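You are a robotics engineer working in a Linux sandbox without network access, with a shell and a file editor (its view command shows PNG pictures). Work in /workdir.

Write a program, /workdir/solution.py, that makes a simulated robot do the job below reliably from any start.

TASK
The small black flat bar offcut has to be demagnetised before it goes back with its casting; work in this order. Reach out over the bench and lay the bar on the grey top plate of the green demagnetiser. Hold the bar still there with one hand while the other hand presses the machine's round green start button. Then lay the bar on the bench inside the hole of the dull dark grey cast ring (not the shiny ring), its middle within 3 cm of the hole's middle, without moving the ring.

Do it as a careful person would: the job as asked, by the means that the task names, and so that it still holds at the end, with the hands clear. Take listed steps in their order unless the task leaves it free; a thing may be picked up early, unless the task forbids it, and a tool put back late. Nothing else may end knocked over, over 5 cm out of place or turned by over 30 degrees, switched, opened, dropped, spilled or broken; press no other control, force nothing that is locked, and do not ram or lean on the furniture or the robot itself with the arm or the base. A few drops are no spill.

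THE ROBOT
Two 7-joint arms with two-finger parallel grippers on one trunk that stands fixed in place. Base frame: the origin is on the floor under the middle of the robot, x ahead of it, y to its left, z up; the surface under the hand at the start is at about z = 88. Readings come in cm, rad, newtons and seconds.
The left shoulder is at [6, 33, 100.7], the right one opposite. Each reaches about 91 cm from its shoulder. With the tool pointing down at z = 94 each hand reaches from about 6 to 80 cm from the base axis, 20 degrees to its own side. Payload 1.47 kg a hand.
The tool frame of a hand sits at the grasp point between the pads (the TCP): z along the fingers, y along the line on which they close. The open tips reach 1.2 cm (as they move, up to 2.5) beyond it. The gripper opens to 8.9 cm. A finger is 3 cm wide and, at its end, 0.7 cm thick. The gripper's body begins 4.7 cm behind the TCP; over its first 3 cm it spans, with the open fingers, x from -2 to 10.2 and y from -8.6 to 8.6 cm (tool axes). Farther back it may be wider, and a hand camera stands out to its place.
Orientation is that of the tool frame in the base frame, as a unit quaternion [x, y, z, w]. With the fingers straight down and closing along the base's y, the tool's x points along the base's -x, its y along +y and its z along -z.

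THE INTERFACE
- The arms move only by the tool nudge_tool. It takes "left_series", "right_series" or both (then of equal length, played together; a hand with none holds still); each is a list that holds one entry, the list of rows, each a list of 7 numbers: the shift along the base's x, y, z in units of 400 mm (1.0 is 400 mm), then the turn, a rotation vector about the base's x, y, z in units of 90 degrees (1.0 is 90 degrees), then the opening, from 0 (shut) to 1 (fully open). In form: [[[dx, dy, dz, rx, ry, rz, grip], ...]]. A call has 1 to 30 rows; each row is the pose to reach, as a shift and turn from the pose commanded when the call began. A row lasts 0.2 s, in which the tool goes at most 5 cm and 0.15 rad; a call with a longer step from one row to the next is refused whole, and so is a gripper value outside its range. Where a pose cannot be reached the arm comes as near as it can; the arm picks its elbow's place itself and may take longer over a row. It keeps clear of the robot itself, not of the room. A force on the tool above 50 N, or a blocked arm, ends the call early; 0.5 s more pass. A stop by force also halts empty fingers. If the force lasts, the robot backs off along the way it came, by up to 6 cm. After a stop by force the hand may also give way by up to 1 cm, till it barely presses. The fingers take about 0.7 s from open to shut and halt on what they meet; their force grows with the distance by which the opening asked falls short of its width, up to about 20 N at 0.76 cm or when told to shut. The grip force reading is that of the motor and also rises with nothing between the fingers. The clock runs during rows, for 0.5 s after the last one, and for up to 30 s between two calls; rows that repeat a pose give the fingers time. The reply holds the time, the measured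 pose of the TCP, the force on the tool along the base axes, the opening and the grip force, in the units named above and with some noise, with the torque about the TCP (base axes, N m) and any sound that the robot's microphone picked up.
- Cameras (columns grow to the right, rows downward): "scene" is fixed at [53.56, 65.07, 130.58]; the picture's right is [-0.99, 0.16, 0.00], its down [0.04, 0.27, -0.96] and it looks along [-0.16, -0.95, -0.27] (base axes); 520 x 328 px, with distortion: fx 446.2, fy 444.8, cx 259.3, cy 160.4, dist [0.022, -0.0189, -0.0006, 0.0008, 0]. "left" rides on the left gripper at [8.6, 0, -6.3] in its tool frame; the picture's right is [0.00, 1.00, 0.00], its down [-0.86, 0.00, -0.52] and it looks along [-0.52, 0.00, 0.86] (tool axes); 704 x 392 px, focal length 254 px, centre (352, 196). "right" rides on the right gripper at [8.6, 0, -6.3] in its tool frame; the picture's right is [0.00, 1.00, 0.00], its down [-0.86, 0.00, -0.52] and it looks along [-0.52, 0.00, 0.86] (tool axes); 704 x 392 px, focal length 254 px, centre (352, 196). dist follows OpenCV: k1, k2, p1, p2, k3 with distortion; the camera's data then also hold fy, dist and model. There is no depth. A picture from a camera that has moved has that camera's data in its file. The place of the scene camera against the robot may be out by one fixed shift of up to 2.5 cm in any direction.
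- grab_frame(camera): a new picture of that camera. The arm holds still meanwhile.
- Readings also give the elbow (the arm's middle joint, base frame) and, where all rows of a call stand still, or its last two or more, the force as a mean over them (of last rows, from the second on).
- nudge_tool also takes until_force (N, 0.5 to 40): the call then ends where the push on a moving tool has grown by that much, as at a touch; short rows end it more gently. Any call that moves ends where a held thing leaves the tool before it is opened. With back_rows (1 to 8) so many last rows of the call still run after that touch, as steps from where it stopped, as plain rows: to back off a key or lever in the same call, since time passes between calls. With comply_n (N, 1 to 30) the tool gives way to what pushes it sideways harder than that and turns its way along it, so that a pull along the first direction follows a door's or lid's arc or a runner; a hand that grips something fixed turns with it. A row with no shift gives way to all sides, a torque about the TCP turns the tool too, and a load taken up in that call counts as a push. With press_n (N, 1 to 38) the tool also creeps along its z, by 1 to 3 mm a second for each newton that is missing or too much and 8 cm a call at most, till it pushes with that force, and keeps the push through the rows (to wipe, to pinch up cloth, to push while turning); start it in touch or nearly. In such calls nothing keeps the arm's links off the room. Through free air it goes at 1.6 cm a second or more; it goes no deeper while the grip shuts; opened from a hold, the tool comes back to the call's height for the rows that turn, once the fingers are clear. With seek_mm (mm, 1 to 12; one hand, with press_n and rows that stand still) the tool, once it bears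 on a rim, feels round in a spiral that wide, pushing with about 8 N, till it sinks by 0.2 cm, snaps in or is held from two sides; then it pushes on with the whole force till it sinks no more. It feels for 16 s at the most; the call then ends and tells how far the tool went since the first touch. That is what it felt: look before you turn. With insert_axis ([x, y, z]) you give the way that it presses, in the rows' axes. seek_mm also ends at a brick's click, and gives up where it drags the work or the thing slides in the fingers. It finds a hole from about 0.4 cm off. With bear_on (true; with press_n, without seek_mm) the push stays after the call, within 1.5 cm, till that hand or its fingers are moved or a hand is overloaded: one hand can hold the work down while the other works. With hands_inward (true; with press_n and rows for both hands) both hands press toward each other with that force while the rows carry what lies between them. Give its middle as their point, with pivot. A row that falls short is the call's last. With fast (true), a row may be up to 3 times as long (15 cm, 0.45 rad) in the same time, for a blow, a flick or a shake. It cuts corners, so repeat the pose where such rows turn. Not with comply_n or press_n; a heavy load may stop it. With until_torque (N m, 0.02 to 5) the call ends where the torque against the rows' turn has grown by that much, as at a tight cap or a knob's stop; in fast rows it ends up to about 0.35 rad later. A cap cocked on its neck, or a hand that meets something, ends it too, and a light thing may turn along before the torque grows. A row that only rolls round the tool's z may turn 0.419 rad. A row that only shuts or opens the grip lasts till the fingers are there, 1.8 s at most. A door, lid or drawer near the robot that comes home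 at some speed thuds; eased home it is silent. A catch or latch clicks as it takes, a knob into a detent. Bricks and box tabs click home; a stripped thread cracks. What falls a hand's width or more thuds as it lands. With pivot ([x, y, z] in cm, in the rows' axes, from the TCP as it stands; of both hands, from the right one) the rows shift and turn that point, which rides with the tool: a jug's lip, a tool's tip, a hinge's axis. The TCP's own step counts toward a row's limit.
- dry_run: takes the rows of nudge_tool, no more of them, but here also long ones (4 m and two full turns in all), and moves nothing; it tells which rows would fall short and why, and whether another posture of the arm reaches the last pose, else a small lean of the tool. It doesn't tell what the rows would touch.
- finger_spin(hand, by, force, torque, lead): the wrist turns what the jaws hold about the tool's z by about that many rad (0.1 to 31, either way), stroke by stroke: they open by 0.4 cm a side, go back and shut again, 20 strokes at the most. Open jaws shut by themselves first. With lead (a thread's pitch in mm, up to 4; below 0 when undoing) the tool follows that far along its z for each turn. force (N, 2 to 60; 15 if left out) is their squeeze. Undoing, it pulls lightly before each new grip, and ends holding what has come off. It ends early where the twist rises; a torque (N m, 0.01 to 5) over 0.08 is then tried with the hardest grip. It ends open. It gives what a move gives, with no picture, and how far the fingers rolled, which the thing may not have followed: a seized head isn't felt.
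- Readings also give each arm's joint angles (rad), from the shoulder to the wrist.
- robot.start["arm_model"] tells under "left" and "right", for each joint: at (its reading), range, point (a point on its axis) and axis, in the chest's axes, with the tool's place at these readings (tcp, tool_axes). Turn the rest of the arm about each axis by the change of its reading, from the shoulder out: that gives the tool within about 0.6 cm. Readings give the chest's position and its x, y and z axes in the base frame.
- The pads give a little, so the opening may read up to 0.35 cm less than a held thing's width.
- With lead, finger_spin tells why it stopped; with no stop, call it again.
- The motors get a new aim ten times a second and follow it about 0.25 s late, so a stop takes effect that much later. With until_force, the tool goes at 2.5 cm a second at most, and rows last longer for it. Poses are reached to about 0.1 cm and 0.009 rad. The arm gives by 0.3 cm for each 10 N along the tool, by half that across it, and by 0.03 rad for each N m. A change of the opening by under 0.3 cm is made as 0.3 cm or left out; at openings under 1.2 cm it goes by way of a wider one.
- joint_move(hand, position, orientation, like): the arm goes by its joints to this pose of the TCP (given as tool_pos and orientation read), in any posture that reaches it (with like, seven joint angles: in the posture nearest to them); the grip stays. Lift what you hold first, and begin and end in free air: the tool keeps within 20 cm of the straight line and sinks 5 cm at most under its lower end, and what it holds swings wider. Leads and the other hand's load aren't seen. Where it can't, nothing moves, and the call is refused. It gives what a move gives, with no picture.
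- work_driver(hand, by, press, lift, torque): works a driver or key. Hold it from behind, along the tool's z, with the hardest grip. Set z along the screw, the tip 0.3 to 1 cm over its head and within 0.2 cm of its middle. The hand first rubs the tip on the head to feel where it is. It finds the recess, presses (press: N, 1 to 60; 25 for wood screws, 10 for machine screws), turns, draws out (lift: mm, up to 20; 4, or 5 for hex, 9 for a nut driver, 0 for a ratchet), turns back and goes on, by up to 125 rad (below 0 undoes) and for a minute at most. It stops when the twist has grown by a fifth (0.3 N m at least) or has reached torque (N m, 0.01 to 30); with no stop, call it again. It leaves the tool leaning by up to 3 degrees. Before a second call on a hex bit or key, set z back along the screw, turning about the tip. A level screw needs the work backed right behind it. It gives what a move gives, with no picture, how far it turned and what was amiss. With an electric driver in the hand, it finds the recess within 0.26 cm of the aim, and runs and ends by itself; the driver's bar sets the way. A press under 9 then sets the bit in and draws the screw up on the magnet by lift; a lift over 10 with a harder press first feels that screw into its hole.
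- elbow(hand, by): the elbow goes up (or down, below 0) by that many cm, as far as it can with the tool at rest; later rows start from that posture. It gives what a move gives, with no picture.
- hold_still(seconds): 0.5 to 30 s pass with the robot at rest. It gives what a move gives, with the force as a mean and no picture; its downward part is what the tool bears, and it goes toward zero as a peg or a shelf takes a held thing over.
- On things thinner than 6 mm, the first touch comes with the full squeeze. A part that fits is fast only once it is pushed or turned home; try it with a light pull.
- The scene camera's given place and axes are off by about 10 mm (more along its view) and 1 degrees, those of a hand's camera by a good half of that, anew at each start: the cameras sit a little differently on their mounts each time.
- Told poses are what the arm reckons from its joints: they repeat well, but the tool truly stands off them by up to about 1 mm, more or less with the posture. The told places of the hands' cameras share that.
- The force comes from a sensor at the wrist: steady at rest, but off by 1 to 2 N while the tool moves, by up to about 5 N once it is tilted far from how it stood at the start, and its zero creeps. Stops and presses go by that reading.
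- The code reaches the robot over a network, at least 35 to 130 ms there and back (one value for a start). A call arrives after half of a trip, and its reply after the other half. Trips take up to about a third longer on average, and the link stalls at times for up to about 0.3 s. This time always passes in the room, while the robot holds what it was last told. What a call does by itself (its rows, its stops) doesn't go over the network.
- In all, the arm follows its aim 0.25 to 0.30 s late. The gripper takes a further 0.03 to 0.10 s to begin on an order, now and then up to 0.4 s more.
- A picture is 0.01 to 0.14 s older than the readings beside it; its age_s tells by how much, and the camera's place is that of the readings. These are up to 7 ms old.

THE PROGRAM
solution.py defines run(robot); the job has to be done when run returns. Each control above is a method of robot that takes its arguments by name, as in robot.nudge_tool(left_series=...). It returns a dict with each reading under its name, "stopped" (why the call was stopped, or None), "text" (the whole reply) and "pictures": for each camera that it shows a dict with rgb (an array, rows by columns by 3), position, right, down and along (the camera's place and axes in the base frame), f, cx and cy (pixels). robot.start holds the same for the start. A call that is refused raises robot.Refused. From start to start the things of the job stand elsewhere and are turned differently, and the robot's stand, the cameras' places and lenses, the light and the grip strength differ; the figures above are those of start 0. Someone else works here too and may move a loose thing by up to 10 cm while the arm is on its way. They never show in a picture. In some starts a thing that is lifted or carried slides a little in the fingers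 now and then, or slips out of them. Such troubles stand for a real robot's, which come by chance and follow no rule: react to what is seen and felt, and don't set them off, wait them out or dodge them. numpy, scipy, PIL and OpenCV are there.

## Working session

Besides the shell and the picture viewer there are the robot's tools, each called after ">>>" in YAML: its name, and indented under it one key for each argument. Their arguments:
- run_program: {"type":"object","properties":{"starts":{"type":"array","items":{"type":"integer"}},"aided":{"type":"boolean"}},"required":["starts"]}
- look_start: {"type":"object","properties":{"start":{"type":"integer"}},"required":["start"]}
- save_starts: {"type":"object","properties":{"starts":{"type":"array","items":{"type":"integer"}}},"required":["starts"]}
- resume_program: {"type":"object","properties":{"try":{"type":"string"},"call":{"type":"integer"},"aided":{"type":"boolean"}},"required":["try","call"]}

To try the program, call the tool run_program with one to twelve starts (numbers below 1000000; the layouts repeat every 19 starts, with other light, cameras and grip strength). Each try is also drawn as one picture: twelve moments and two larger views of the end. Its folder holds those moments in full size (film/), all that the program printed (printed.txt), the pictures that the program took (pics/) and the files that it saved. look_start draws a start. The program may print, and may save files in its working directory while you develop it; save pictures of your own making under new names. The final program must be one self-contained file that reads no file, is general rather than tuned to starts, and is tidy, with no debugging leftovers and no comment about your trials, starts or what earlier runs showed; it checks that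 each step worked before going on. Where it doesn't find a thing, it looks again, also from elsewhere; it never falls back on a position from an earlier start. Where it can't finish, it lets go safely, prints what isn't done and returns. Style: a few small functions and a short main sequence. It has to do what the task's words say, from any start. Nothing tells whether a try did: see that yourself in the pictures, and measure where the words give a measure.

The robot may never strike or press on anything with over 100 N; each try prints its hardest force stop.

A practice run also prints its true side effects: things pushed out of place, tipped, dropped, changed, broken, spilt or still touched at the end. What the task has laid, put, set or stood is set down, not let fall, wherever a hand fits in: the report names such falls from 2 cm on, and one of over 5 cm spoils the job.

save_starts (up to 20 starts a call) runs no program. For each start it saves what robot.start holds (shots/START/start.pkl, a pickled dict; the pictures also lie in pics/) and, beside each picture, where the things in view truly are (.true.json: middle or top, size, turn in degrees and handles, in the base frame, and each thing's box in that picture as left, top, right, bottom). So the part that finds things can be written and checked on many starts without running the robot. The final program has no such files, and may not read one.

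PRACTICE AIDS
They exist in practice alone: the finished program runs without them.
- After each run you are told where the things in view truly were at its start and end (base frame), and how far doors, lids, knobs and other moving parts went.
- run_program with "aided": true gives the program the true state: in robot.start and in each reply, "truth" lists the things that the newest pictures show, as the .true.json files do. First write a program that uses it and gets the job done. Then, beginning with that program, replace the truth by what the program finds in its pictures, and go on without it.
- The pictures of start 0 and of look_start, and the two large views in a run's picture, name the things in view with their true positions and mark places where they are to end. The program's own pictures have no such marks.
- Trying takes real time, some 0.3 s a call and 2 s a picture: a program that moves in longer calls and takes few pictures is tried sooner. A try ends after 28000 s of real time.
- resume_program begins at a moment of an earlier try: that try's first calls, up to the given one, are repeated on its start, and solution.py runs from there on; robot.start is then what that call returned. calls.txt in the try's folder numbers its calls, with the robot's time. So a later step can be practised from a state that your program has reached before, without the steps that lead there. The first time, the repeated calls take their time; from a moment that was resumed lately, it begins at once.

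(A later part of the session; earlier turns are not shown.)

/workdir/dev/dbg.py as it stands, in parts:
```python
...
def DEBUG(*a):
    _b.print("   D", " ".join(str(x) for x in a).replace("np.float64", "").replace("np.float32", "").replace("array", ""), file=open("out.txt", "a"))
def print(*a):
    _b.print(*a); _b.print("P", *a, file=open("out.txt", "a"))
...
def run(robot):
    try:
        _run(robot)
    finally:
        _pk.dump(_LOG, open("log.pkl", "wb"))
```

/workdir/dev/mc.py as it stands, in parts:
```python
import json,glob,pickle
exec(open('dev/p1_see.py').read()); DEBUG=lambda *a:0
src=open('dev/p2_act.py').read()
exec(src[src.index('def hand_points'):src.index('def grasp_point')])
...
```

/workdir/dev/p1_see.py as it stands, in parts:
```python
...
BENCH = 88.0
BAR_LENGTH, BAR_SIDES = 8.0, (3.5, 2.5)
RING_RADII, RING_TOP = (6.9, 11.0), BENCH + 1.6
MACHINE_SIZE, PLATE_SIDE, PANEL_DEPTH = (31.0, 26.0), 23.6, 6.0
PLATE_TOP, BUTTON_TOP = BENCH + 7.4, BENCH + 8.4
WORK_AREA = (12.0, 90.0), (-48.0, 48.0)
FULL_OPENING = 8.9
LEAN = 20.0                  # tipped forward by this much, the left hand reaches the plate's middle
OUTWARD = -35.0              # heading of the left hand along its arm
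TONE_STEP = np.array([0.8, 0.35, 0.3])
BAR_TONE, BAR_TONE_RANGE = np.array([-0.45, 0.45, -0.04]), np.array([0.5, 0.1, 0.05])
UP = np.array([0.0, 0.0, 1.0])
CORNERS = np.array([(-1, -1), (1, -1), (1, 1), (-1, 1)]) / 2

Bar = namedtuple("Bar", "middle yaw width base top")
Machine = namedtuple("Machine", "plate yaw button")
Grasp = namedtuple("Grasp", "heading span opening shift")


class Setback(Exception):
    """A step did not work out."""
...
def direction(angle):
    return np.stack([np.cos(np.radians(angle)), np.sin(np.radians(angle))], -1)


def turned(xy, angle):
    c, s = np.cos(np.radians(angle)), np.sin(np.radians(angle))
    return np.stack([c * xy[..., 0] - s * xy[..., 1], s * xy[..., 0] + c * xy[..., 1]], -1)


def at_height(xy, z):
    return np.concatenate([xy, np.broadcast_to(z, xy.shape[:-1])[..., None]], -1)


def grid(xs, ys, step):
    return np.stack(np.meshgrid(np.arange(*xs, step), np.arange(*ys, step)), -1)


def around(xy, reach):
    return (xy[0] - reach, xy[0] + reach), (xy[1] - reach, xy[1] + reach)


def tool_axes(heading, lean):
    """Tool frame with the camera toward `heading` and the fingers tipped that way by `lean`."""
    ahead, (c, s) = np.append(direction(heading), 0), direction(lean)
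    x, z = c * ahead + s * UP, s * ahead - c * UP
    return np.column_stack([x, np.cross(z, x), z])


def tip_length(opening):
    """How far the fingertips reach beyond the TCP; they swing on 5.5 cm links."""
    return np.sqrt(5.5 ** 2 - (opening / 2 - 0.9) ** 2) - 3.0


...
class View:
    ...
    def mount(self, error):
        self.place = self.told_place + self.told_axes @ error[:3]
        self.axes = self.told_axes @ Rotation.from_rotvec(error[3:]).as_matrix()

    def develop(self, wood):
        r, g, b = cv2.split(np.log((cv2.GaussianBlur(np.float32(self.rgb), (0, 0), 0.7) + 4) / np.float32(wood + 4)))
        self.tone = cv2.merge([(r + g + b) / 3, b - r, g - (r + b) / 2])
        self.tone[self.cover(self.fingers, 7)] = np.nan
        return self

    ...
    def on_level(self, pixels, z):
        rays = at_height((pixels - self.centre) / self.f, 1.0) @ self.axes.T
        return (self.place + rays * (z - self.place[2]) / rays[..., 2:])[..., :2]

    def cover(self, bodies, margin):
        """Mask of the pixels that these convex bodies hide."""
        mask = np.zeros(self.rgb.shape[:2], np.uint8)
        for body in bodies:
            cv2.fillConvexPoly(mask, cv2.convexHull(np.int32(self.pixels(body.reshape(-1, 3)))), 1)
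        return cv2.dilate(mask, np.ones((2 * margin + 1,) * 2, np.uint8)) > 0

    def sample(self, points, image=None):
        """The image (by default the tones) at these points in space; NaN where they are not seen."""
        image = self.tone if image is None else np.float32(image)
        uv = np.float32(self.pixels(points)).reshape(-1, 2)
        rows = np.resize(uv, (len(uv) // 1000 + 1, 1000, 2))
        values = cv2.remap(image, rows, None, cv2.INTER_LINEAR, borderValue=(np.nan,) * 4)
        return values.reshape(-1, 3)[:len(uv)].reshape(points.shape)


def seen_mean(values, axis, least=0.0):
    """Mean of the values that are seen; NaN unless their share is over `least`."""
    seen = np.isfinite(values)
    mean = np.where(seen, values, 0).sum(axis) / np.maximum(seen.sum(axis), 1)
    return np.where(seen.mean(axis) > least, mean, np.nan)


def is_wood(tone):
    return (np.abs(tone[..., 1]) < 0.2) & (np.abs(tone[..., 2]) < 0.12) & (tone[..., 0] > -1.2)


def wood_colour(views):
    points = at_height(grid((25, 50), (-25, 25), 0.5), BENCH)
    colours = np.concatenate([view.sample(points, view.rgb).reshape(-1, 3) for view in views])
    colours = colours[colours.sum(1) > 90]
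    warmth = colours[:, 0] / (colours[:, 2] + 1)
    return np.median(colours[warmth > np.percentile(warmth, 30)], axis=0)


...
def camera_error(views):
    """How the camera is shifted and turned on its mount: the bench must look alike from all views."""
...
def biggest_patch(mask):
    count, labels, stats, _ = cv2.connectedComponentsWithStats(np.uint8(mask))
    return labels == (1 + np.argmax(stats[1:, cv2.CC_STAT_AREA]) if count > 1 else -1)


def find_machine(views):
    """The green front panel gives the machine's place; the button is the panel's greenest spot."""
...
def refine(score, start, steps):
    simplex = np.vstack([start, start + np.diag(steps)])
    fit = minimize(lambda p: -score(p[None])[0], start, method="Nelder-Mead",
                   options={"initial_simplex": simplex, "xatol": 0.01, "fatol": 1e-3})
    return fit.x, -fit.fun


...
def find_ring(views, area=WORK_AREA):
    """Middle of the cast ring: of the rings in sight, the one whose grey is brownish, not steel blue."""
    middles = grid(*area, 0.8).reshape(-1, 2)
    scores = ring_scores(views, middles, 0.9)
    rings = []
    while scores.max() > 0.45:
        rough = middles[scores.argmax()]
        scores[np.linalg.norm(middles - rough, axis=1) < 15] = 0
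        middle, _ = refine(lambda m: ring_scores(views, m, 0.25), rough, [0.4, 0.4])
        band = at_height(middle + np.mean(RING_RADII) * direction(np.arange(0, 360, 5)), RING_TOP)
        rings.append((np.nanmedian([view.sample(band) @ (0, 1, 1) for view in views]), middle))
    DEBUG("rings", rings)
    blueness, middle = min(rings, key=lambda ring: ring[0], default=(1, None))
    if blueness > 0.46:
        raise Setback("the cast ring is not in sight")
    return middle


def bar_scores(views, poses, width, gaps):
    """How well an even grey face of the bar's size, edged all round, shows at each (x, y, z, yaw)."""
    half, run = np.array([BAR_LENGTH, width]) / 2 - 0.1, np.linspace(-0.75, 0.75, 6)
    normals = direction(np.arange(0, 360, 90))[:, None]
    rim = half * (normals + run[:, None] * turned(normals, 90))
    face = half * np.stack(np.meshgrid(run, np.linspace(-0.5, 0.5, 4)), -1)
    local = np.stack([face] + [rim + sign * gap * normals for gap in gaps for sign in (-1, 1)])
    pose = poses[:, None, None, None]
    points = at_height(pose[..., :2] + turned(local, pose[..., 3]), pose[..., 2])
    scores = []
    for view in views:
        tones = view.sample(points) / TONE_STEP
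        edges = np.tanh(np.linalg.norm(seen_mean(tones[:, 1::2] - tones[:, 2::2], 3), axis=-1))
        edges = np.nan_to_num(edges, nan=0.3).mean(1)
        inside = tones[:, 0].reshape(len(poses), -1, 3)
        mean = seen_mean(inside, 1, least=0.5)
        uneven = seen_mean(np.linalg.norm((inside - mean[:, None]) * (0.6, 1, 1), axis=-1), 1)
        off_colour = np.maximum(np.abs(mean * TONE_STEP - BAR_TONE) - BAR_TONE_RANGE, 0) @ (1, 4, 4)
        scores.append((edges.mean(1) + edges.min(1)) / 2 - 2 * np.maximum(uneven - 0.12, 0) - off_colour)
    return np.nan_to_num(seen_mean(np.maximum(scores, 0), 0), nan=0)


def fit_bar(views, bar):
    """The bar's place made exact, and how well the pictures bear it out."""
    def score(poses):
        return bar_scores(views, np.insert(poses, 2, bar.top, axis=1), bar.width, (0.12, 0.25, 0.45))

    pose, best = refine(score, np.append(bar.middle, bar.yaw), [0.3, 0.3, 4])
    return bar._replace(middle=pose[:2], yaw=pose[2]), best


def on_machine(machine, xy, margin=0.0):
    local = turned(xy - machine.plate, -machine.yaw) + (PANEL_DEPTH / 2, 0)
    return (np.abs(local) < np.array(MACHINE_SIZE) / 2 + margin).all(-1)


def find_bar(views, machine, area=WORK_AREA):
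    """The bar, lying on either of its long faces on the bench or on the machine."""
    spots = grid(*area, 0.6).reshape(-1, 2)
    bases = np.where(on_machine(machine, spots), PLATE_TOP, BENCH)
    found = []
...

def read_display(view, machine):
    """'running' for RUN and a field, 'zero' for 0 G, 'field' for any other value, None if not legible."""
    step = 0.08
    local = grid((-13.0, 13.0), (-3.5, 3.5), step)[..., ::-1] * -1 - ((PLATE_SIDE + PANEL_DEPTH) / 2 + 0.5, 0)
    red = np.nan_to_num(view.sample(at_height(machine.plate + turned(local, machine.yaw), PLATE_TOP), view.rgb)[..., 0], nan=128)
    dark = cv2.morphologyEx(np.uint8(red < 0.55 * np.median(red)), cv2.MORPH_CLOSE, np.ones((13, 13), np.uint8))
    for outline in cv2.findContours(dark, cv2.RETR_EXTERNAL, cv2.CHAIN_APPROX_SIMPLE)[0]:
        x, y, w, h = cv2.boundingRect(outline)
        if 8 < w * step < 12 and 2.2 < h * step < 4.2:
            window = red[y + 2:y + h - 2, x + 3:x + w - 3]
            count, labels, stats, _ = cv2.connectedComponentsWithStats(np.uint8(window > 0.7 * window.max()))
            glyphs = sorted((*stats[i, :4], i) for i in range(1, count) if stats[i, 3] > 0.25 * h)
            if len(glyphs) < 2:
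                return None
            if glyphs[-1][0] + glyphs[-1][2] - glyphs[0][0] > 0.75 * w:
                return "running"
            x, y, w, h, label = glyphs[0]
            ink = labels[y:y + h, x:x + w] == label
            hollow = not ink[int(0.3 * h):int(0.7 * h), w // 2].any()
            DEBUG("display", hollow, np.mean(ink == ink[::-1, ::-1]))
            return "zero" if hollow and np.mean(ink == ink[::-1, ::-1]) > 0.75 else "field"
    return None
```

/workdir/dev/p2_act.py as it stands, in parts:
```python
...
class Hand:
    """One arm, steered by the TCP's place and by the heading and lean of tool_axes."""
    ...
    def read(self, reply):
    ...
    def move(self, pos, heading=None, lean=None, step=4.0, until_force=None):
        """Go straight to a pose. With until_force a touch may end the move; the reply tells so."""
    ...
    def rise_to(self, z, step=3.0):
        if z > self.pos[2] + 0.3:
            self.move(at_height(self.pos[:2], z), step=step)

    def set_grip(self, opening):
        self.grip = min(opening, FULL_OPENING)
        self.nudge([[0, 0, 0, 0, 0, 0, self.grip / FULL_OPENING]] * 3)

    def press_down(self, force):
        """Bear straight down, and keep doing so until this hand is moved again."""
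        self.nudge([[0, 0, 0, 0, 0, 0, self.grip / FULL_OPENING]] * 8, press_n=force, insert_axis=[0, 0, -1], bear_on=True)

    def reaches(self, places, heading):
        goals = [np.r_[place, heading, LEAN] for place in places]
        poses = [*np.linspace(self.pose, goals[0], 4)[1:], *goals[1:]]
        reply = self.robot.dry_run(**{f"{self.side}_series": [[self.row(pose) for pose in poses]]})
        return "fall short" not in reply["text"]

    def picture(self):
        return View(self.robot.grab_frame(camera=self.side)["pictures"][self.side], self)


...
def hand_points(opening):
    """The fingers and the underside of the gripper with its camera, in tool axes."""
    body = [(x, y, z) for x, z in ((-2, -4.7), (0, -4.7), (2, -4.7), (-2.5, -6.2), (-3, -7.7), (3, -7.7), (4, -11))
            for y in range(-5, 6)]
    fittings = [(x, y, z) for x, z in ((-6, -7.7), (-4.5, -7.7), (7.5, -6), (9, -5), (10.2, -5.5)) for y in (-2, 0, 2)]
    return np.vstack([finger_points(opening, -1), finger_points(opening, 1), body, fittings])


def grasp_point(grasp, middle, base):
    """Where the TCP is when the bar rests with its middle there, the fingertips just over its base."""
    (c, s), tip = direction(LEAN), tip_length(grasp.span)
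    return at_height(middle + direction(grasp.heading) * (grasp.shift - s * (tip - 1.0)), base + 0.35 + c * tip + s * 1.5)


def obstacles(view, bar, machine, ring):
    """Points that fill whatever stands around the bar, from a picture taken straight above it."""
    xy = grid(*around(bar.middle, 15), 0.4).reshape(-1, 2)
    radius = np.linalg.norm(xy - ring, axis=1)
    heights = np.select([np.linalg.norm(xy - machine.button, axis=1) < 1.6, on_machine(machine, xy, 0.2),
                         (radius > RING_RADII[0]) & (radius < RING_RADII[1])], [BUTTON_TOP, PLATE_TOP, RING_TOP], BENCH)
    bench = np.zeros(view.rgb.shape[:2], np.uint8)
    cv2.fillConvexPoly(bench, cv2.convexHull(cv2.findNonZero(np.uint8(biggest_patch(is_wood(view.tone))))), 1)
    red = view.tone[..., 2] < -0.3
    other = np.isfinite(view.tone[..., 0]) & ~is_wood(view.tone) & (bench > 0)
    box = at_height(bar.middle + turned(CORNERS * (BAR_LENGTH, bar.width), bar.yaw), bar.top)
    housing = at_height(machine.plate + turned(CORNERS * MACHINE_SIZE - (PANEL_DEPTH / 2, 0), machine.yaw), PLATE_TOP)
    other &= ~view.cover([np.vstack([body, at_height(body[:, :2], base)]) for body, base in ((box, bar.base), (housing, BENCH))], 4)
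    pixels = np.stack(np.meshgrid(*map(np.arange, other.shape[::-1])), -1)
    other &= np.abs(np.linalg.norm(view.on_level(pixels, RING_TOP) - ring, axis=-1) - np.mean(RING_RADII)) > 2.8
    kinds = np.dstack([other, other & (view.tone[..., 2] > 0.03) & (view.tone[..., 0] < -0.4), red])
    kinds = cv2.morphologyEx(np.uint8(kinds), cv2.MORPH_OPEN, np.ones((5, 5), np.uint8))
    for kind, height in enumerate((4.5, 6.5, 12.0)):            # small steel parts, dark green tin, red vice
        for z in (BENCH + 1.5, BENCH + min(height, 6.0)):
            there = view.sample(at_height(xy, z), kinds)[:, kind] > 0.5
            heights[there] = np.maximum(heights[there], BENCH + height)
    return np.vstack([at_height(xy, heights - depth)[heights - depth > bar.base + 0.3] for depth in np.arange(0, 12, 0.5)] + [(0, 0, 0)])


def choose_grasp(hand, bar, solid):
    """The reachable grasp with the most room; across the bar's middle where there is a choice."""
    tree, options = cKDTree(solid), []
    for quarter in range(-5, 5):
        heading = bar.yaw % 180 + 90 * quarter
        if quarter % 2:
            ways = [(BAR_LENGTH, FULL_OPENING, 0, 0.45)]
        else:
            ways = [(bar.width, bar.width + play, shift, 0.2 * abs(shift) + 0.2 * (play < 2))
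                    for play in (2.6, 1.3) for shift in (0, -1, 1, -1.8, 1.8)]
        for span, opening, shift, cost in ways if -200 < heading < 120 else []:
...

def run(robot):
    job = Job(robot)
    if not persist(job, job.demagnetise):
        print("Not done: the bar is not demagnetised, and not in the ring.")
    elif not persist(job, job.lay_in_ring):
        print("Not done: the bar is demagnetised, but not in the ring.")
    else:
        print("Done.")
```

```bash
cd /workdir; cp dev/p1_see.py dev/p1_v1.py; cp dev/p2_act.py dev/p2_v1.py; python3 - <<'E'
s=open('dev/p1_see.py').read()
s=s.replace('''Bar = namedtuple("Bar", "middle yaw width base top")
Machine = namedtuple("Machine", "plate yaw button")
Grasp = namedtuple("Grasp", "heading span opening shift")
''','''Machine = namedtuple("Machine", "plate yaw button")
Grasp = namedtuple("Grasp", "heading span opening shift rise")
''')
s=s.replace('''def tool_axes(heading, lean):''','''def placed(poses, local):
    """The local points for each pose (x, y, z, yaw, pitch, roll)."""
    axes = Rotation.from_euler("ZYX", poses[:, 3:], degrees=True).as_matrix()
    return (poses[:, None, :3] + local.reshape(-1, 3) @ axes.transpose(0, 2, 1)).reshape(-1, *local.shape)


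class Bar:
    """The bar, given by the pose and the width of its upper face."""

    def __init__(self, pose, width):
        self.pose, self.width, self.yaw, self.tilt = pose, width, pose[3], np.hypot(*pose[4:])
        box = np.array([at_height(CORNERS * (BAR_LENGTH, width), z) for z in (0, width - sum(BAR_SIDES))])
        self.corners = placed(pose[None], box)[0]
        self.middle, self.base = self.corners.mean((0, 1))[:2], self.corners[1, :, 2].mean()


def ground_height(xy, machine, ring):
    """Height of the bench, the ring or the machine at these places."""
    housing = np.abs(turned(xy - machine.plate, -machine.yaw) + (PANEL_DEPTH / 2, 0)) < np.array(MACHINE_SIZE) / 2
    band = np.abs(np.linalg.norm(xy - ring, axis=-1) - np.mean(RING_RADII)) < np.ptp(RING_RADII) / 2
    button = np.linalg.norm(xy - machine.button, axis=-1) < 1.6
    return np.select([button, housing.all(-1), band], [BUTTON_TOP, PLATE_TOP, RING_TOP], BENCH)


def tool_axes(heading, lean):''')
s=s.replace('''        return values.reshape(-1, 3)[:len(uv)].reshape(points.shape)''','''        return values.reshape(-1, *image.shape[2:])[:len(uv)].reshape(points.shape[:-1] + image.shape[2:])''')
s=s.replace("blueness > 0.46","blueness > 0.44")
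a=s.index('def bar_scores'); b=s.index('def read_display')
s=s[:a]+'''def bar_scores(views, poses, width, gaps):
    """How well an even grey face of the bar's size, edged all round, shows at each pose."""
    half, run = np.array([BAR_LENGTH, width]) / 2 - 0.1, np.linspace(-0.75, 0.75, 6)
    normals = direction(np.arange(0, 360, 90))[:, None]
    rim = half * (normals + run[:, None] * turned(normals, 90))
    face = half * np.stack(np.meshgrid(run, np.linspace(-0.5, 0.5, 4)), -1)
    points = placed(poses, at_height(np.stack([face] + [rim + sign * gap * normals for gap in gaps for sign in (-1, 1)]), 0))
    scores = []
    for view in views:
        tones = view.sample(points) / TONE_STEP
        edges = np.tanh(np.linalg.norm(seen_mean(tones[:, 1::2] - tones[:, 2::2], 3), axis=-1))
        edges = np.nan_to_num(edges, nan=0.3).mean(1)
        inside = tones[:, 0].reshape(len(poses), -1, 3)
        mean = seen_mean(inside, 1, least=0.5)
        uneven = seen_mean(np.linalg.norm((inside - mean[:, None]) * (0.6, 1, 1), axis=-1), 1)
        off_colour = np.maximum(np.abs(mean * TONE_STEP - BAR_TONE) - BAR_TONE_RANGE, 0) @ (1, 4, 4)
        scores.append((edges.mean(1) + edges.min(1)) / 2 - 2 * np.maximum(uneven - 0.12, 0) - off_colour)
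    return np.nan_to_num(seen_mean(np.maximum(scores, 0), 0), nan=0)


def fit_bar(views, bar, steps=(0.3, 0.3, 0, 4, 0, 0)):
    """The bar's pose made exact in the parts that have a step, and how well the pictures bear it out."""
    free = np.diag(steps)[np.nonzero(steps)]
    change, score = refine(lambda p: bar_scores(views, bar.pose + p @ free, bar.width, (0.12, 0.25, 0.45)),
                           np.zeros(len(free)), np.ones(len(free)))
    return Bar(bar.pose + change @ free, bar.width), score


def find_bar(views, machine, ring, area=WORK_AREA):
    """The bar, lying on either of its long faces, flat or propped up on something."""
    spots = grid(*area, 0.6).reshape(-1, 2)
    found = []
    for width, height in (BAR_SIDES, BAR_SIDES[::-1]):
        tops = at_height(spots, ground_height(spots, machine, ring) + height)
        tones = np.array([view.sample(tops) for view in views])
        grey = (np.abs(tones - BAR_TONE) < 1.4 * BAR_TONE_RANGE).all(-1)
        tops = tops[grey.sum(0) > 0.6 * np.isfinite(tones[..., 0]).sum(0)]
        poses = np.array([(*top, yaw, 0, 0) for top in tops for yaw in range(0, 180, 12)]).reshape(-1, 6)
        if len(poses):
            batches = np.array_split(poses, len(poses) // 3000 + 1)
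            scores = np.concatenate([bar_scores(views, batch, width, [0.6]) for batch in batches])
            for pose in poses[np.argsort(-scores)[:3]]:
                found.append(fit_bar(views, Bar(pose, width)))
                tilted, score = fit_bar(views, found[-1][0], (0.3, 0.3, 0.6, 4, 8, 8))
                found.append((tilted, score - 0.06))
    DEBUG("bars", [(np.round(b.pose, 1), b.width, round(s, 2)) for b, s in sorted(found, key=lambda i: -i[1])[:12:2]])
    bar, score = max(found, key=lambda item: item[1], default=(None, 0))
    if score < 0.35:
        raise Setback("the bar is not in sight")
    return bar


'''+s[b:]
open('dev/p1_see.py','w').write(s)

s=open('dev/p2_act.py').read()
a=s.index('def grasp_point'); 
s=s[:a]+'''def grasp_point(grasp, middle, base):
    """Where the TCP is when the bar rests with its middle there, the fingertips just over its base."""
    (c, s), tip = direction(LEAN), tip_length(grasp.span)
    ahead, height = grasp.shift - s * (tip - 1.0), 0.35 + grasp.rise + c * tip + s * 1.5
    return at_height(middle + ahead * direction(grasp.heading), base + height)


def clutter_heights(view, bar, machine, ring):
    """Picture of how high the other things may stand: 0 on bare wood, NaN where it cannot be told."""
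    wood, (light, _, green) = is_wood(view.tone), cv2.split(view.tone)
    vice, tin = green < -0.3, (green > 0.03) & (light < -0.4)
    outline = cv2.convexHull(cv2.findNonZero(np.uint8(biggest_patch(wood))))
    unknown = np.isnan(light) | (cv2.fillConvexPoly(np.zeros(wood.shape, np.uint8), outline, 1) == 0) & ~vice
    housing = machine.plate + turned(CORNERS * MACHINE_SIZE - (PANEL_DEPTH / 2, 0), machine.yaw)
    unknown |= view.cover([bar.corners, np.array([at_height(housing, z) for z in (BENCH, PLATE_TOP)])], 4)
    pixels = np.stack(np.meshgrid(*map(np.arange, wood.shape[::-1])), -1)
    unknown |= np.abs(np.linalg.norm(view.on_level(pixels, RING_TOP) - ring, axis=-1) - np.mean(RING_RADII)) < 2.8
    heights = np.float32(np.select([wood | unknown, vice, tin], [0, 12.0, 6.5], 4.5))
    return np.where(unknown & ~wood, np.nan, cv2.morphologyEx(heights, cv2.MORPH_OPEN, np.ones((5, 5), np.uint8)))


def obstacles(views, bar, machine, ring):
    """Points that fill whatever stands around the bar."""
    xy, levels = grid(*around(bar.middle, 15), 0.4).reshape(-1, 1, 2), np.arange(0.5, 12.5, 0.5)
    space = at_height(xy.repeat(len(levels), 1), BENCH + levels)
    allowed = np.fmin.reduce([view.sample(space, clutter_heights(view, bar, machine, ring)) for view in views])
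    tops = np.maximum(BENCH + (levels * (allowed > levels - 0.1)).max(1), ground_height(xy[:, 0], machine, ring))
    space[..., 2] = tops[:, None] + 0.5 - levels
    return space[space[..., 2] > bar.base + 0.3]


def choose_grasp(hand, bar, solid, failed):
    """The reachable grasp with the most room; deep and across the bar's middle where there is a choice."""
    across = [(bar.width, bar.width + play, shift, 0.2 * abs(shift) + 0.2 * (play < 2))
              for play in (2.6, 1.3) for shift in (0, -1, 1, -1.8, 1.8, -2.6, 2.6)]
    lengthwise = [(BAR_LENGTH, FULL_OPENING, shift * bar.width, 0.35 + 1.2 * abs(shift))
                  for shift in (0, -0.2, 0.2, -0.4, 0.4)]
    tree, options = cKDTree(solid), []
    for quarter, rise in itertools.product(range(-4, 2), (0, 0.7, 1.4)):
        heading = bar.yaw % 180 + 90 * quarter
        awkward = rise + abs(heading - OUTWARD) / 400 + 0.5 * sum(abs(heading - h) < 20 for h in failed)
        for span, opening, shift, cost in (lengthwise if quarter % 2 else across) * int(-200 < heading < 120):
            grasp = Grasp(heading, span, opening, shift, rise)
            room = tree.query(grasp_point(grasp, bar.middle, bar.base) + hand_points(opening) @ tool_axes(heading, LEAN).T)[0].min()
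            if room > 0.35:
                options.append((min(room, 1.3) - cost - awkward, grasp, room))
    DEBUG("grasps", [(round(o[0], 2), np.round(o[1], 1), round(o[2], 1)) for o in sorted(options, reverse=True)[:4]])
    for _, grasp, _ in sorted(options, reverse=True):
        tcp = grasp_point(grasp, bar.middle, bar.base)
        if hand.reaches([at_height(tcp[:2], z) for z in (max(tcp[2] + 4, HOVER), tcp[2])], grasp.heading):
            return grasp
    raise Setback("there is no room to take hold of the bar")


# ---------------------------------------------------------------- the job

class Job:
    SURVEY = [((38, 8, 122), -180, 0), ((42, 26, 124), -90, 20), ((42, -8, 124), -90, 20), ((26, 0, 122), 0, 25)]
    RIGHT_REST = (20, -52, 120)

    def __init__(self, robot):
        self.robot, self.left, self.right = robot, Hand(robot, "left"), Hand(robot, "right")
        self.wood = self.camera_error = self.machine = self.ring = self.bar_near = None
        self.grasp = self.taken_from = None
        self.surveys, self.failed_headings, self.laid_in_ring = 0, [], False

    def look(self):
        view = self.left.picture()
        view.mount(self.camera_error)
        return view.develop(self.wood)

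    def look_down_on(self, xy):
        """Two pictures from over that place, or from as near to it as the arm reaches."""
        self.left.rise_to(HOVER)
        views = []
        for side in (5, -5):
            places = [at_height(xy + turned(np.array([-back, side]), OUTWARD), BENCH + 25) for back in (6, 12, 18, 0, 24)]
            self.left.move(next((p for p in places if self.left.reaches([p], OUTWARD)), places[0]), OUTWARD, LEAN)
            views.append(self.look())
        return views

    def survey(self):
        """Look over the whole bench, each time from other places, for the machine, the ring and the bar."""
        self.left.rise_to(HOVER)
        aside = 6 * direction(130 * self.surveys) * (self.surveys > 0)
        self.surveys += 1
        views = []
        for place, heading, lean in self.SURVEY:
            self.left.move(place + at_height(aside, 0), heading, lean)
            views.append(self.left.picture())
        self.wood = wood_colour(views)
        if self.camera_error is None:
            self.camera_error = camera_error([view.develop(self.wood) for view in views])
        for view in views:
            view.mount(self.camera_error)
            view.develop(self.wood)
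        self.machine, self.ring = find_machine(views), find_ring(views)
        self.bar_near = find_bar(views, self.machine, self.ring).middle

    def locate_bar(self):
        """The bar, and the pictures from above that show it."""
        if self.bar_near is None:
            self.survey()
        for _ in range(3):
            near, self.bar_near = self.bar_near, None
            views = self.look_down_on(near)
            bar = find_bar(views, self.machine, self.ring, around(near, 16))
            self.bar_near = bar.middle
            if np.linalg.norm(bar.middle - near) < 5:
                break
        return bar, views

    def follow(self, bar):
        """The bar's place as seen from here; a setback if it has gone from where it was."""
        seen, score = fit_bar([self.look()], bar)
        DEBUG("track", seen.pose - bar.pose, round(score, 2))
        if score < 0.25 or np.linalg.norm(seen.middle - bar.middle) > 0.7 or abs(seen.yaw - bar.yaw) > 6:
            raise Setback("the bar is no longer where it was seen")
        return seen

    def holding(self):
        return self.grasp is not None and self.left.grip == 0 and abs(self.left.opening - self.grasp.span) < 0.45

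    def pick_up(self):
        left = self.left
        bar, views = self.locate_bar()
        grasp = choose_grasp(left, bar, obstacles(views, bar, self.machine, self.ring), self.failed_headings)
        left.grip = grasp.opening
        tcp = grasp_point(grasp, bar.middle, bar.base)
        for z in (max(tcp[2] + 4, HOVER), tcp[2] + 3.5):
            left.move(at_height(tcp[:2], z), grasp.heading, step=2.5)
            seen = self.follow(bar)
            bar, grasp = seen, grasp._replace(heading=grasp.heading + seen.yaw - bar.yaw)
            tcp = grasp_point(grasp, bar.middle, bar.base)
        left.move(tcp + 3.3 * UP, grasp.heading)
        self.failed_headings.append(grasp.heading)
        if left.move(tcp, step=0.6, until_force=5)["stopped"] and left.pos[2] > tcp[2] + 0.5:
            raise Setback("the fingers met something on their way down")
        face = placed(bar.pose[None], at_height(0.35 * CORNERS * (2 * BAR_LENGTH, bar.width), 0))
        DEBUG("face", self.look().sample(face).ravel())
        if is_wood(self.look().sample(face)).any():
            raise Setback("the bar is no longer between the fingers")
        self.grasp, self.taken_from = grasp, (bar.middle, bar.base, grasp.heading)
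        left.set_grip(0)
        if not self.holding():
            raise Setback("the fingers did not close on the bar")
        self.failed_headings.clear()

    def held_at(self, middle, base, heading):
        return grasp_point(self.grasp._replace(heading=heading), middle, base)

    def carry_to(self, middle, heading):
        """Lift the bar clear of everything and bring it over that place."""
        tcp = self.held_at(middle, CARRY_BASE, heading)
        self.left.rise_to(tcp[2], step=2.0)
        self.left.move(tcp, heading, LEAN, step=3.0)
        if not self.holding():
            raise Setback("the bar slipped out of the fingers")

    def lower_onto(self, middle, base):
        """Bring the bar down until it bears on that surface; tells how much higher than usual the hand stands."""
        left = self.left
        tcp = self.held_at(middle, base, left.pose[3])
        left.move(tcp + 2.5 * UP, step=2.0)
        touched = left.move(tcp - 1.2 * UP, step=0.4, until_force=7)["stopped"]
        if not self.holding():
            raise Setback("the bar slipped out of the fingers")
        if not touched:
            raise Setback("the bar did not come to bear")
        return left.pos[2] - tcp[2] + self.grasp.rise

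    def let_go(self):
        self.left.press_down(2)
        self.left.set_grip(self.grasp.span + 1.4)
        self.left.rise_to(self.left.pos[2] + 3, step=1.0)
        self.left.rise_to(HOVER)

    def lay_on_plate(self):
        for short in range(8):
            spot = self.machine.plate - short * direction(OUTWARD)
            if self.left.reaches([self.held_at(spot + direction(OUTWARD), CARRY_BASE, OUTWARD)], OUTWARD):
                break
        self.carry_to(spot, OUTWARD)
        high = self.lower_onto(spot, PLATE_TOP)
        if high > 0.35:             # held shallow or askew: let it settle, and take it deeper
            self.left.set_grip(self.grasp.span + 0.9)
            self.left.move(self.left.pos - high * UP, step=0.4, until_force=5)
            self.left.set_grip(0)
            self.grasp = self.grasp._replace(rise=0)
        self.left.press_down(6)
        if not self.holding() or self.left.push < 1.5:
            raise Setback("the bar is not held down on the plate")

    def press_start(self):
        """Press the button and watch the display until the cycle has ended at 0 G."""
        right, button = self.right, self.machine.button
        watch = at_height(button + turned(np.array([-4.0, -2.0]), self.machine.yaw), BUTTON_TOP + 10)
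        on_button = at_height(button, BUTTON_TOP + tip_length(0))
        right.move(watch, 180, 0)
        right.move(on_button + 1.2 * UP, step=2.5)
        clicked = "click" in right.move(on_button - 1.0 * UP, step=0.3, until_force=8)["text"]
        right.move(on_button + 2 * UP)
        right.move(watch)
        shown = [read_display(right.picture(), self.machine)]
        while len(shown) < 2 or shown[-1] in ("running", None) and len(shown) < 6:
            self.left.read(self.robot.hold_still(seconds=5))
            shown.append(read_display(right.picture(), self.machine))
        DEBUG("press", clicked, shown)
        if not (clicked or "running" in shown) or shown[-1] != "zero" or not self.holding():
            raise Setback(f"the demagnetiser did not run down to 0 G (its display: {shown[-1]})")

    def rest_right_hand(self):
        self.right.grip = 0
        self.right.rise_to(BUTTON_TOP + 9)
        self.right.move(self.RIGHT_REST, 180, 0)

    def demagnetise(self):
        self.rest_right_hand()
        if not self.holding():
            self.pick_up()
        self.lay_on_plate()
        self.press_start()

    def ring_below(self):
        """The ring's middle, seen past the held bar."""
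        view = self.look()
        size = (BAR_LENGTH + 2, 4) if self.grasp.span < BAR_LENGTH else (4.5, BAR_LENGTH)
        outline = self.left.pos[:2] + turned(CORNERS * size + (0.5 - self.grasp.shift, 0), self.left.pose[3])
        view.tone[view.cover([np.array([at_height(outline, self.left.pos[2] + z) for z in (-3.5, 0.5)])], 3)] = np.nan
        return find_ring([view], around(self.ring, 12))

    def lay_in_ring(self):
        for _ in range(4):
            heading = next((h for h in OUTWARD + np.array([0, -45, 45, -90, 90]) if self.left.reaches(
                [self.held_at(self.ring, z, h) for z in (CARRY_BASE, BENCH)], h)), OUTWARD)
            self.carry_to(self.ring, heading)
            aimed, self.ring = self.ring, self.ring_below()
            DEBUG("ring", self.ring - aimed)
            if np.linalg.norm(self.ring - aimed) < 1.0:
                break
        self.lower_onto(self.ring, BENCH)
        self.laid_in_ring, self.bar_near = True, self.ring
        self.let_go()

    def return_to_casting(self):
        self.rest_right_hand()
        if not self.laid_in_ring:
            if not self.holding():
                self.pick_up()
            self.lay_in_ring()
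        bar, views = self.locate_bar()
        off = np.linalg.norm(bar.middle - find_ring(views, around(self.ring, 12)))
        self.laid_in_ring = off < 2.3 and bar.base < BENCH + 0.5
        if not self.laid_in_ring:
            raise Setback("the bar does not lie on the bench in the middle of the ring")
        print(f"The bar lies {off:.1f} cm from the middle of the ring.")

    def recover(self):
        """After a setback: a hand without the bar opens and draws back, to look for it afresh."""
        reply = self.robot.hold_still(seconds=0.5)
        self.left.read(reply)
        self.right.read(reply)
        if not self.holding():
            if self.left.grip == 0:
                self.bar_near = self.left.pos[:2]
                self.left.set_grip(self.left.opening + 1.5)
            self.left.rise_to(HOVER)

    def give_up(self):
        """Lay the bar back where it was taken from, and draw both hands away."""
        self.rest_right_hand()
        if self.holding():
            middle, base, heading = self.taken_from
            self.carry_to(middle, heading)
            self.lower_onto(middle, base)
            self.let_go()


def persist(job, step, tries=8):
    """Try a step until it works out; tells whether it did."""
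    for attempt in range(tries):
        try:
            if attempt:
                job.recover()
            step()
            return True
        except (Setback, job.robot.Refused) as why:
            print(f"Setback: {why}.")
    return False


def run(robot):
    job = Job(robot)
    if not persist(job, job.demagnetise):
        print("Not done: the bar is neither demagnetised nor in the ring.")
    elif not persist(job, job.return_to_casting):
        print("Not done: the bar is demagnetised, but does not lie in the ring.")
    else:
        print("Done.")
        return
    persist(job, job.give_up, tries=3)
'''
open('dev/p2_act.py','w').write(s)
s=open('dev/p1_see.py').read()
s=s.replace('''WORK_AREA =''','''CARRY_BASE, HOVER = BUTTON_TOP + 2.0, BUTTON_TOP + 5.0    # the carried bar's underside; the empty hand
WORK_AREA =''',1)
open('dev/p1_see.py','w').write(s)
E
cat > dev/drop.py <<'E'

# ---- practice harness: lets the bar fall at awkward places
_carry, _persist = Job.carry_to, persist
def _c(self, middle, heading):
    if not hasattr(self, "todo"):
        self.todo = list(DROPS); self.rng = np.random.default_rng(int(self.ring.sum() * 1000) % 9973)
    if self.todo:
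        kind, u = self.todo.pop(0), self.rng.uniform
        h = u(-80, -10); P = self.machine.plate
        if kind == "ring": xy = self.ring + u(4, 13) * direction(np.degrees(np.arctan2(*(P - self.ring)[::-1])) + u(-30, 30))
        if kind == "edge": xy = P + (-18.5 + u(-3, 2), u(-5, 11))
        if kind == "plate": xy = P + (u(-14, -4), u(-3, 6)); h = u(-50, -25)
        if kind == "button": xy = self.machine.button + u(-2, 2, 2); h = u(-50, -25)
        _carry(self, xy, h)
        DEBUG("DROP", kind, xy - P, "ring r", np.linalg.norm(xy - self.ring), h)
        self.left.set_grip(self.grasp.span + 0.8); self.left.set_grip(0)
        raise Setback("harness drop " + kind)
    _carry(self, middle, heading)
Job.carry_to = _c
def persist(job, step, tries=8):
    return _persist(job, step, tries + len(DROPS) - 3)
E
cat > dev/build.sh <<'E'
cd /workdir
if [ "$1" = clean ]; then cat dev/p1_see.py dev/p2_act.py | grep -v '^ *DEBUG(' > solution.py
elif [ "$1" = drop ]; then (cat dev/p1_see.py dev/p2_act.py dev/dbg.py dev/drop.py; echo "DROPS = '$2'.split()") > solution.py
else cat dev/p1_see.py dev/p2_act.py dev/dbg.py > solution.py; fi
python3 -m py_compile solution.py && wc -l solution.py
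E
python3 - <<'E'
s=open('/workdir/dev/dbg.py').read()
s=s.replace('''def run(robot):
    try:''','''_init = Job.__init__
def _i(self, robot):
    _init(self, robot); _JOB.append(self)
Job.__init__, _JOB = _i, []
def run(robot):
    try:''').replace('''        _pk.dump(_LOG, open("log.pkl", "wb"))''','''        _pk.dump(_LOG, open("log.pkl", "wb"))
        j = _JOB[0]; _pk.dump(dict(wood=j.wood, err=j.camera_error, ring=j.ring, machine=j.machine and tuple(j.machine)), open("job.pkl", "wb"))''')
open('/workdir/dev/dbg.py','w').write(s)
E
sh dev/build.sh drop "ring edge plate ring"
```

```text
775 solution.py
```

>>> run_program:
  starts: [16,1,3]
  aided: true

```text
start 16: the program ran to its end; ended at 220 s after 212 calls; force stops 0; side effects: none; picture: runs/008_start16/film.png
truly, at the start (base frame, cm): flat bar offcut middle [21.2, 13.6, 89.2], turned 90.0 degrees; demagnetiser plate top [65.5, -7.0, 95.4], turned 90.0 degrees; demagnetiser start button middle [50.0, -16.0, 95.8], slid to -0.0 (shut 0.0, open 0.5); checking bench top top [55.0, 30.0, 88.0], turned 90.0 degrees; cast ring blank middle [48.7, 22.9, 88.8], turned 90.0 degrees; spare chuck jaw middle [30.0, -16.0, 90.0], turned 90.0 degrees; parts scale tare button middle [46.4, 39.0, 89.9], slid to -0.0 (shut 0.0, open 0.2); stub tin middle [46.5, -30.0, 91.0], turned 90.0 degrees; bar stub middle [46.5, -28.0, 89.2], turned 90.0 degrees; bar stub middle [44.8, -31.0, 89.2], turned 90.0 degrees; bar stub middle [48.2, -31.0, 89.2], turned 90.0 degrees; demagnetiser middle [62.5, -7.0, 91.7], turned 90.0 degrees; parts scale middle [55.0, 44.5, 88.9], turned -90.0 degrees
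truly, at the end (base frame, cm): flat bar offcut middle [49.1, 22.7, 89.7], turned 55.0 degrees; demagnetiser plate top [65.5, -7.0, 95.4], turned 90.0 degrees; demagnetiser start button middle [50.0, -16.0, 95.8], slid to -0.0 (shut 0.0, open 0.5); checking bench top top [55.0, 30.0, 88.0], turned 90.0 degrees; cast ring blank middle [48.7, 22.9, 88.8], turned 90.0 degrees; bench vice jaw middle [22.0, -48.0, 95.0], slid to -0.0 (shut 0.0, open 8.0); bench vice screw bar middle [14.5, -48.0, 92.6], turned to -0.0 degrees (shut 0.0, open 200.0); parts scale tare button middle [46.4, 39.0, 89.9], slid to -0.0 (shut 0.0, open 0.2); parts scale middle [55.0, 44.5, 88.9], turned -90.0 degrees; demagnetiser middle [62.5, -7.0, 91.7], turned 90.0 degrees; turned ring middle [78.5, 21.0, 88.7], turned 90.0 degrees
truly, parts that move: demagnetiser start button slides from 0 (shut) to 5 (open) mm: -0 at the start, -0 to 3.7 on the way, -0 at the end; parts scale tare button slides from 0 (shut) to 2 (open) mm: -0 at the start, -0 to -0 on the way, -0 at the end; bench vice jaw slides from 0 (shut) to 80 (open) mm: -0 at the start, -0 to -0 on the way, -0 at the end; bench vice screw bar turns from 0 (shut) to 200 (open) degrees: -0 at the start, -0 to -0 on the way, -0 at the end; gauge lifting lever turns from 0 (shut) to 45 (open) degrees: -0 at the start, -0 to -0 on the way, -0 at the end; gauge plunger slides from 0 (shut) to 28 (open) mm: -0 at the start, -0 to -0 on the way, -0 at the end
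Setback: harness drop ring.
Setback: harness drop edge.
Setback: the left hand did not get there (stopped in row 6 (left hand): the held thing left the tool; the commanded pose is now the measured one).
Setback: harness drop ring.
Setback: the bar did not come to bear.
Setback: the bar did not come to bear.
Setback: the bar did not come to bear.
Setback: the bar did not come to bear.
Setback: the bar did not come to bear.
Setback: the bar did not come to bear.
The bar lies 0.4 cm from the middle of the ring.
Done.

start 1: the program ran to its end; ended at 170 s after 156 calls; force stops 0; side effects: none; picture: runs/008_start1/film.png
truly, at the start (base frame, cm): flat bar offcut middle [27.2, -5.3, 89.2], turned 90.0 degrees; demagnetiser plate top [65.5, -12.0, 95.4], turned 90.0 degrees; demagnetiser start button middle [50.0, -21.0, 95.8], slid to -0.0 (shut 0.0, open 0.5); checking bench top top [55.0, 25.0, 88.0], turned 90.0 degrees; spare chuck jaw middle [30.0, -21.0, 90.0], turned 90.0 degrees; bar stub middle [46.5, -33.0, 89.2], turned 90.0 degrees; stub tin middle [46.5, -35.0, 91.0], turned 90.0 degrees; bar stub middle [44.8, -36.0, 89.2], turned 90.0 degrees; cast ring blank middle [23.7, 17.2, 88.8], turned 90.0 degrees; bar stub middle [48.3, -36.0, 89.2], turned 90.0 degrees; parts scale tare button middle [46.4, 34.0, 89.9], slid to -0.0 (shut 0.0, open 0.2); demagnetiser middle [62.5, -12.0, 91.7], turned 90.0 degrees; bench vice jaw middle [22.0, -53.0, 95.0], slid to -0.0 (shut 0.0, open 8.0); parts scale middle [55.0, 39.5, 88.9], turned -90.0 degrees
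truly, at the end (base frame, cm): 
truly, parts that move: demagnetiser start button slides from 0 (shut) to 5 (open) mm: -0 at the start, -0 to 3.6 on the way, -0 at the end; parts scale tare button slides from 0 (shut) to 2 (open) mm: -0 at the start, -0 to -0 on the way, -0 at the end; bench vice jaw slides from 0 (shut) to 80 (open) mm: -0 at the start, -0 to -0 on the way, -0 at the end; bench vice screw bar turns from 0 (shut) to 200 (open) degrees: -0 at the start, -0 to -0 on the way, -0 at the end; gauge plunger slides from 0 (shut) to 28 (open) mm: -0 at the start, -0 to -0 on the way, -0 at the end
Setback: harness drop ring.
Setback: harness drop edge.
Setback: harness drop plate.
Setback: the left hand did not get there (stopped in row 1 (left hand): the held thing left the tool; the commanded pose is now the measured one).
The bar lies 0.2 cm from the middle of the ring.
Done.

start 3: the program ran to its end; ended at 220 s after 201 calls; force stops 0; side effects: none; picture: runs/008_start3/film.png
truly, at the start (base frame, cm): flat bar offcut middle [24.6, 15.7, 89.2], turned 90.0 degrees; demagnetiser plate top [65.5, -7.0, 95.4], turned 90.0 degrees; demagnetiser start button middle [50.0, -16.0, 95.8], slid to -0.0 (shut 0.0, open 0.5); checking bench top top [55.0, 30.0, 88.0], turned 90.0 degrees; cast ring blank middle [54.8, 20.7, 88.8], turned 90.0 degrees; parts scale tare button middle [46.4, 39.0, 89.9], slid to -0.0 (shut 0.0, open 0.2); spare chuck jaw middle [30.0, -16.0, 90.0], turned 90.0 degrees; stub tin middle [46.5, -30.0, 91.0], turned 90.0 degrees; bar stub middle [46.5, -28.0, 89.2], turned 90.0 degrees; bar stub middle [44.8, -31.0, 89.2], turned 90.0 degrees; parts scale middle [55.0, 44.5, 88.9], turned -90.0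 degrees; bar stub middle [48.2, -31.0, 89.2], turned 90.0 degrees; demagnetiser middle [62.5, -7.0, 91.7], turned 90.0 degrees
truly, at the end (base frame, cm): flat bar offcut middle [54.7, 20.8, 89.7], turned -35.0 degrees; demagnetiser plate top [65.5, -7.0, 95.4], turned 90.0 degrees; demagnetiser start button middle [50.0, -16.0, 95.8], slid to -0.0 (shut 0.0, open 0.5); checking bench top top [55.0, 30.0, 88.0], turned 90.0 degrees; bench vice jaw middle [22.0, -48.0, 95.0], slid to -0.0 (shut 0.0, open 8.0); cast ring blank middle [54.8, 20.7, 88.8], turned 90.0 degrees; bench vice screw bar middle [14.5, -48.0, 92.6], turned to -0.0 degrees (shut 0.0, open 200.0); parts scale tare button middle [46.4, 39.0, 89.9], slid to -0.0 (shut 0.0, open 0.2); parts scale middle [55.0, 44.5, 88.9], turned -90.0 degrees; demagnetiser middle [62.5, -7.0, 91.7], turned 90.0 degrees; turned ring middle [78.5, 21.0, 88.7], turned 90.0 degrees; oil brush middle [79.5, 38.0, 88.8], turned -180.0 degrees
truly, parts that move: demagnetiser start button slides from 0 (shut) to 5 (open) mm: -0 at the start, -0 to 3.8 on the way, -0 at the end; parts scale tare button slides from 0 (shut) to 2 (open) mm: -0 at the start, -0 to -0 on the way, -0 at the end; bench vice jaw slides from 0 (shut) to 80 (open) mm: -0 at the start, -0 to -0 on the way, -0 at the end; bench vice screw bar turns from 0 (shut) to 200 (open) degrees: -0 at the start, -0 to -0 on the way, -0 at the end; gauge plunger slides from 0 (shut) to 28 (open) mm: -0 at the start, -0 to -0 on the way, -0 at the end; gauge lifting lever turns from 0 (shut) to 45 (open) degrees: -0 at the start, -0 to -0 on the way, -0 at the end
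Setback: harness drop ring.
Setback: the bar is no longer where it was seen.
Setback: harness drop edge.
Setback: harness drop plate.
Setback: harness drop ring.
Setback: the bar is not held down on the plate.
Setback: the bar is not held down on the plate.
The bar lies 0.1 cm from the middle of the ring.
Done.
```

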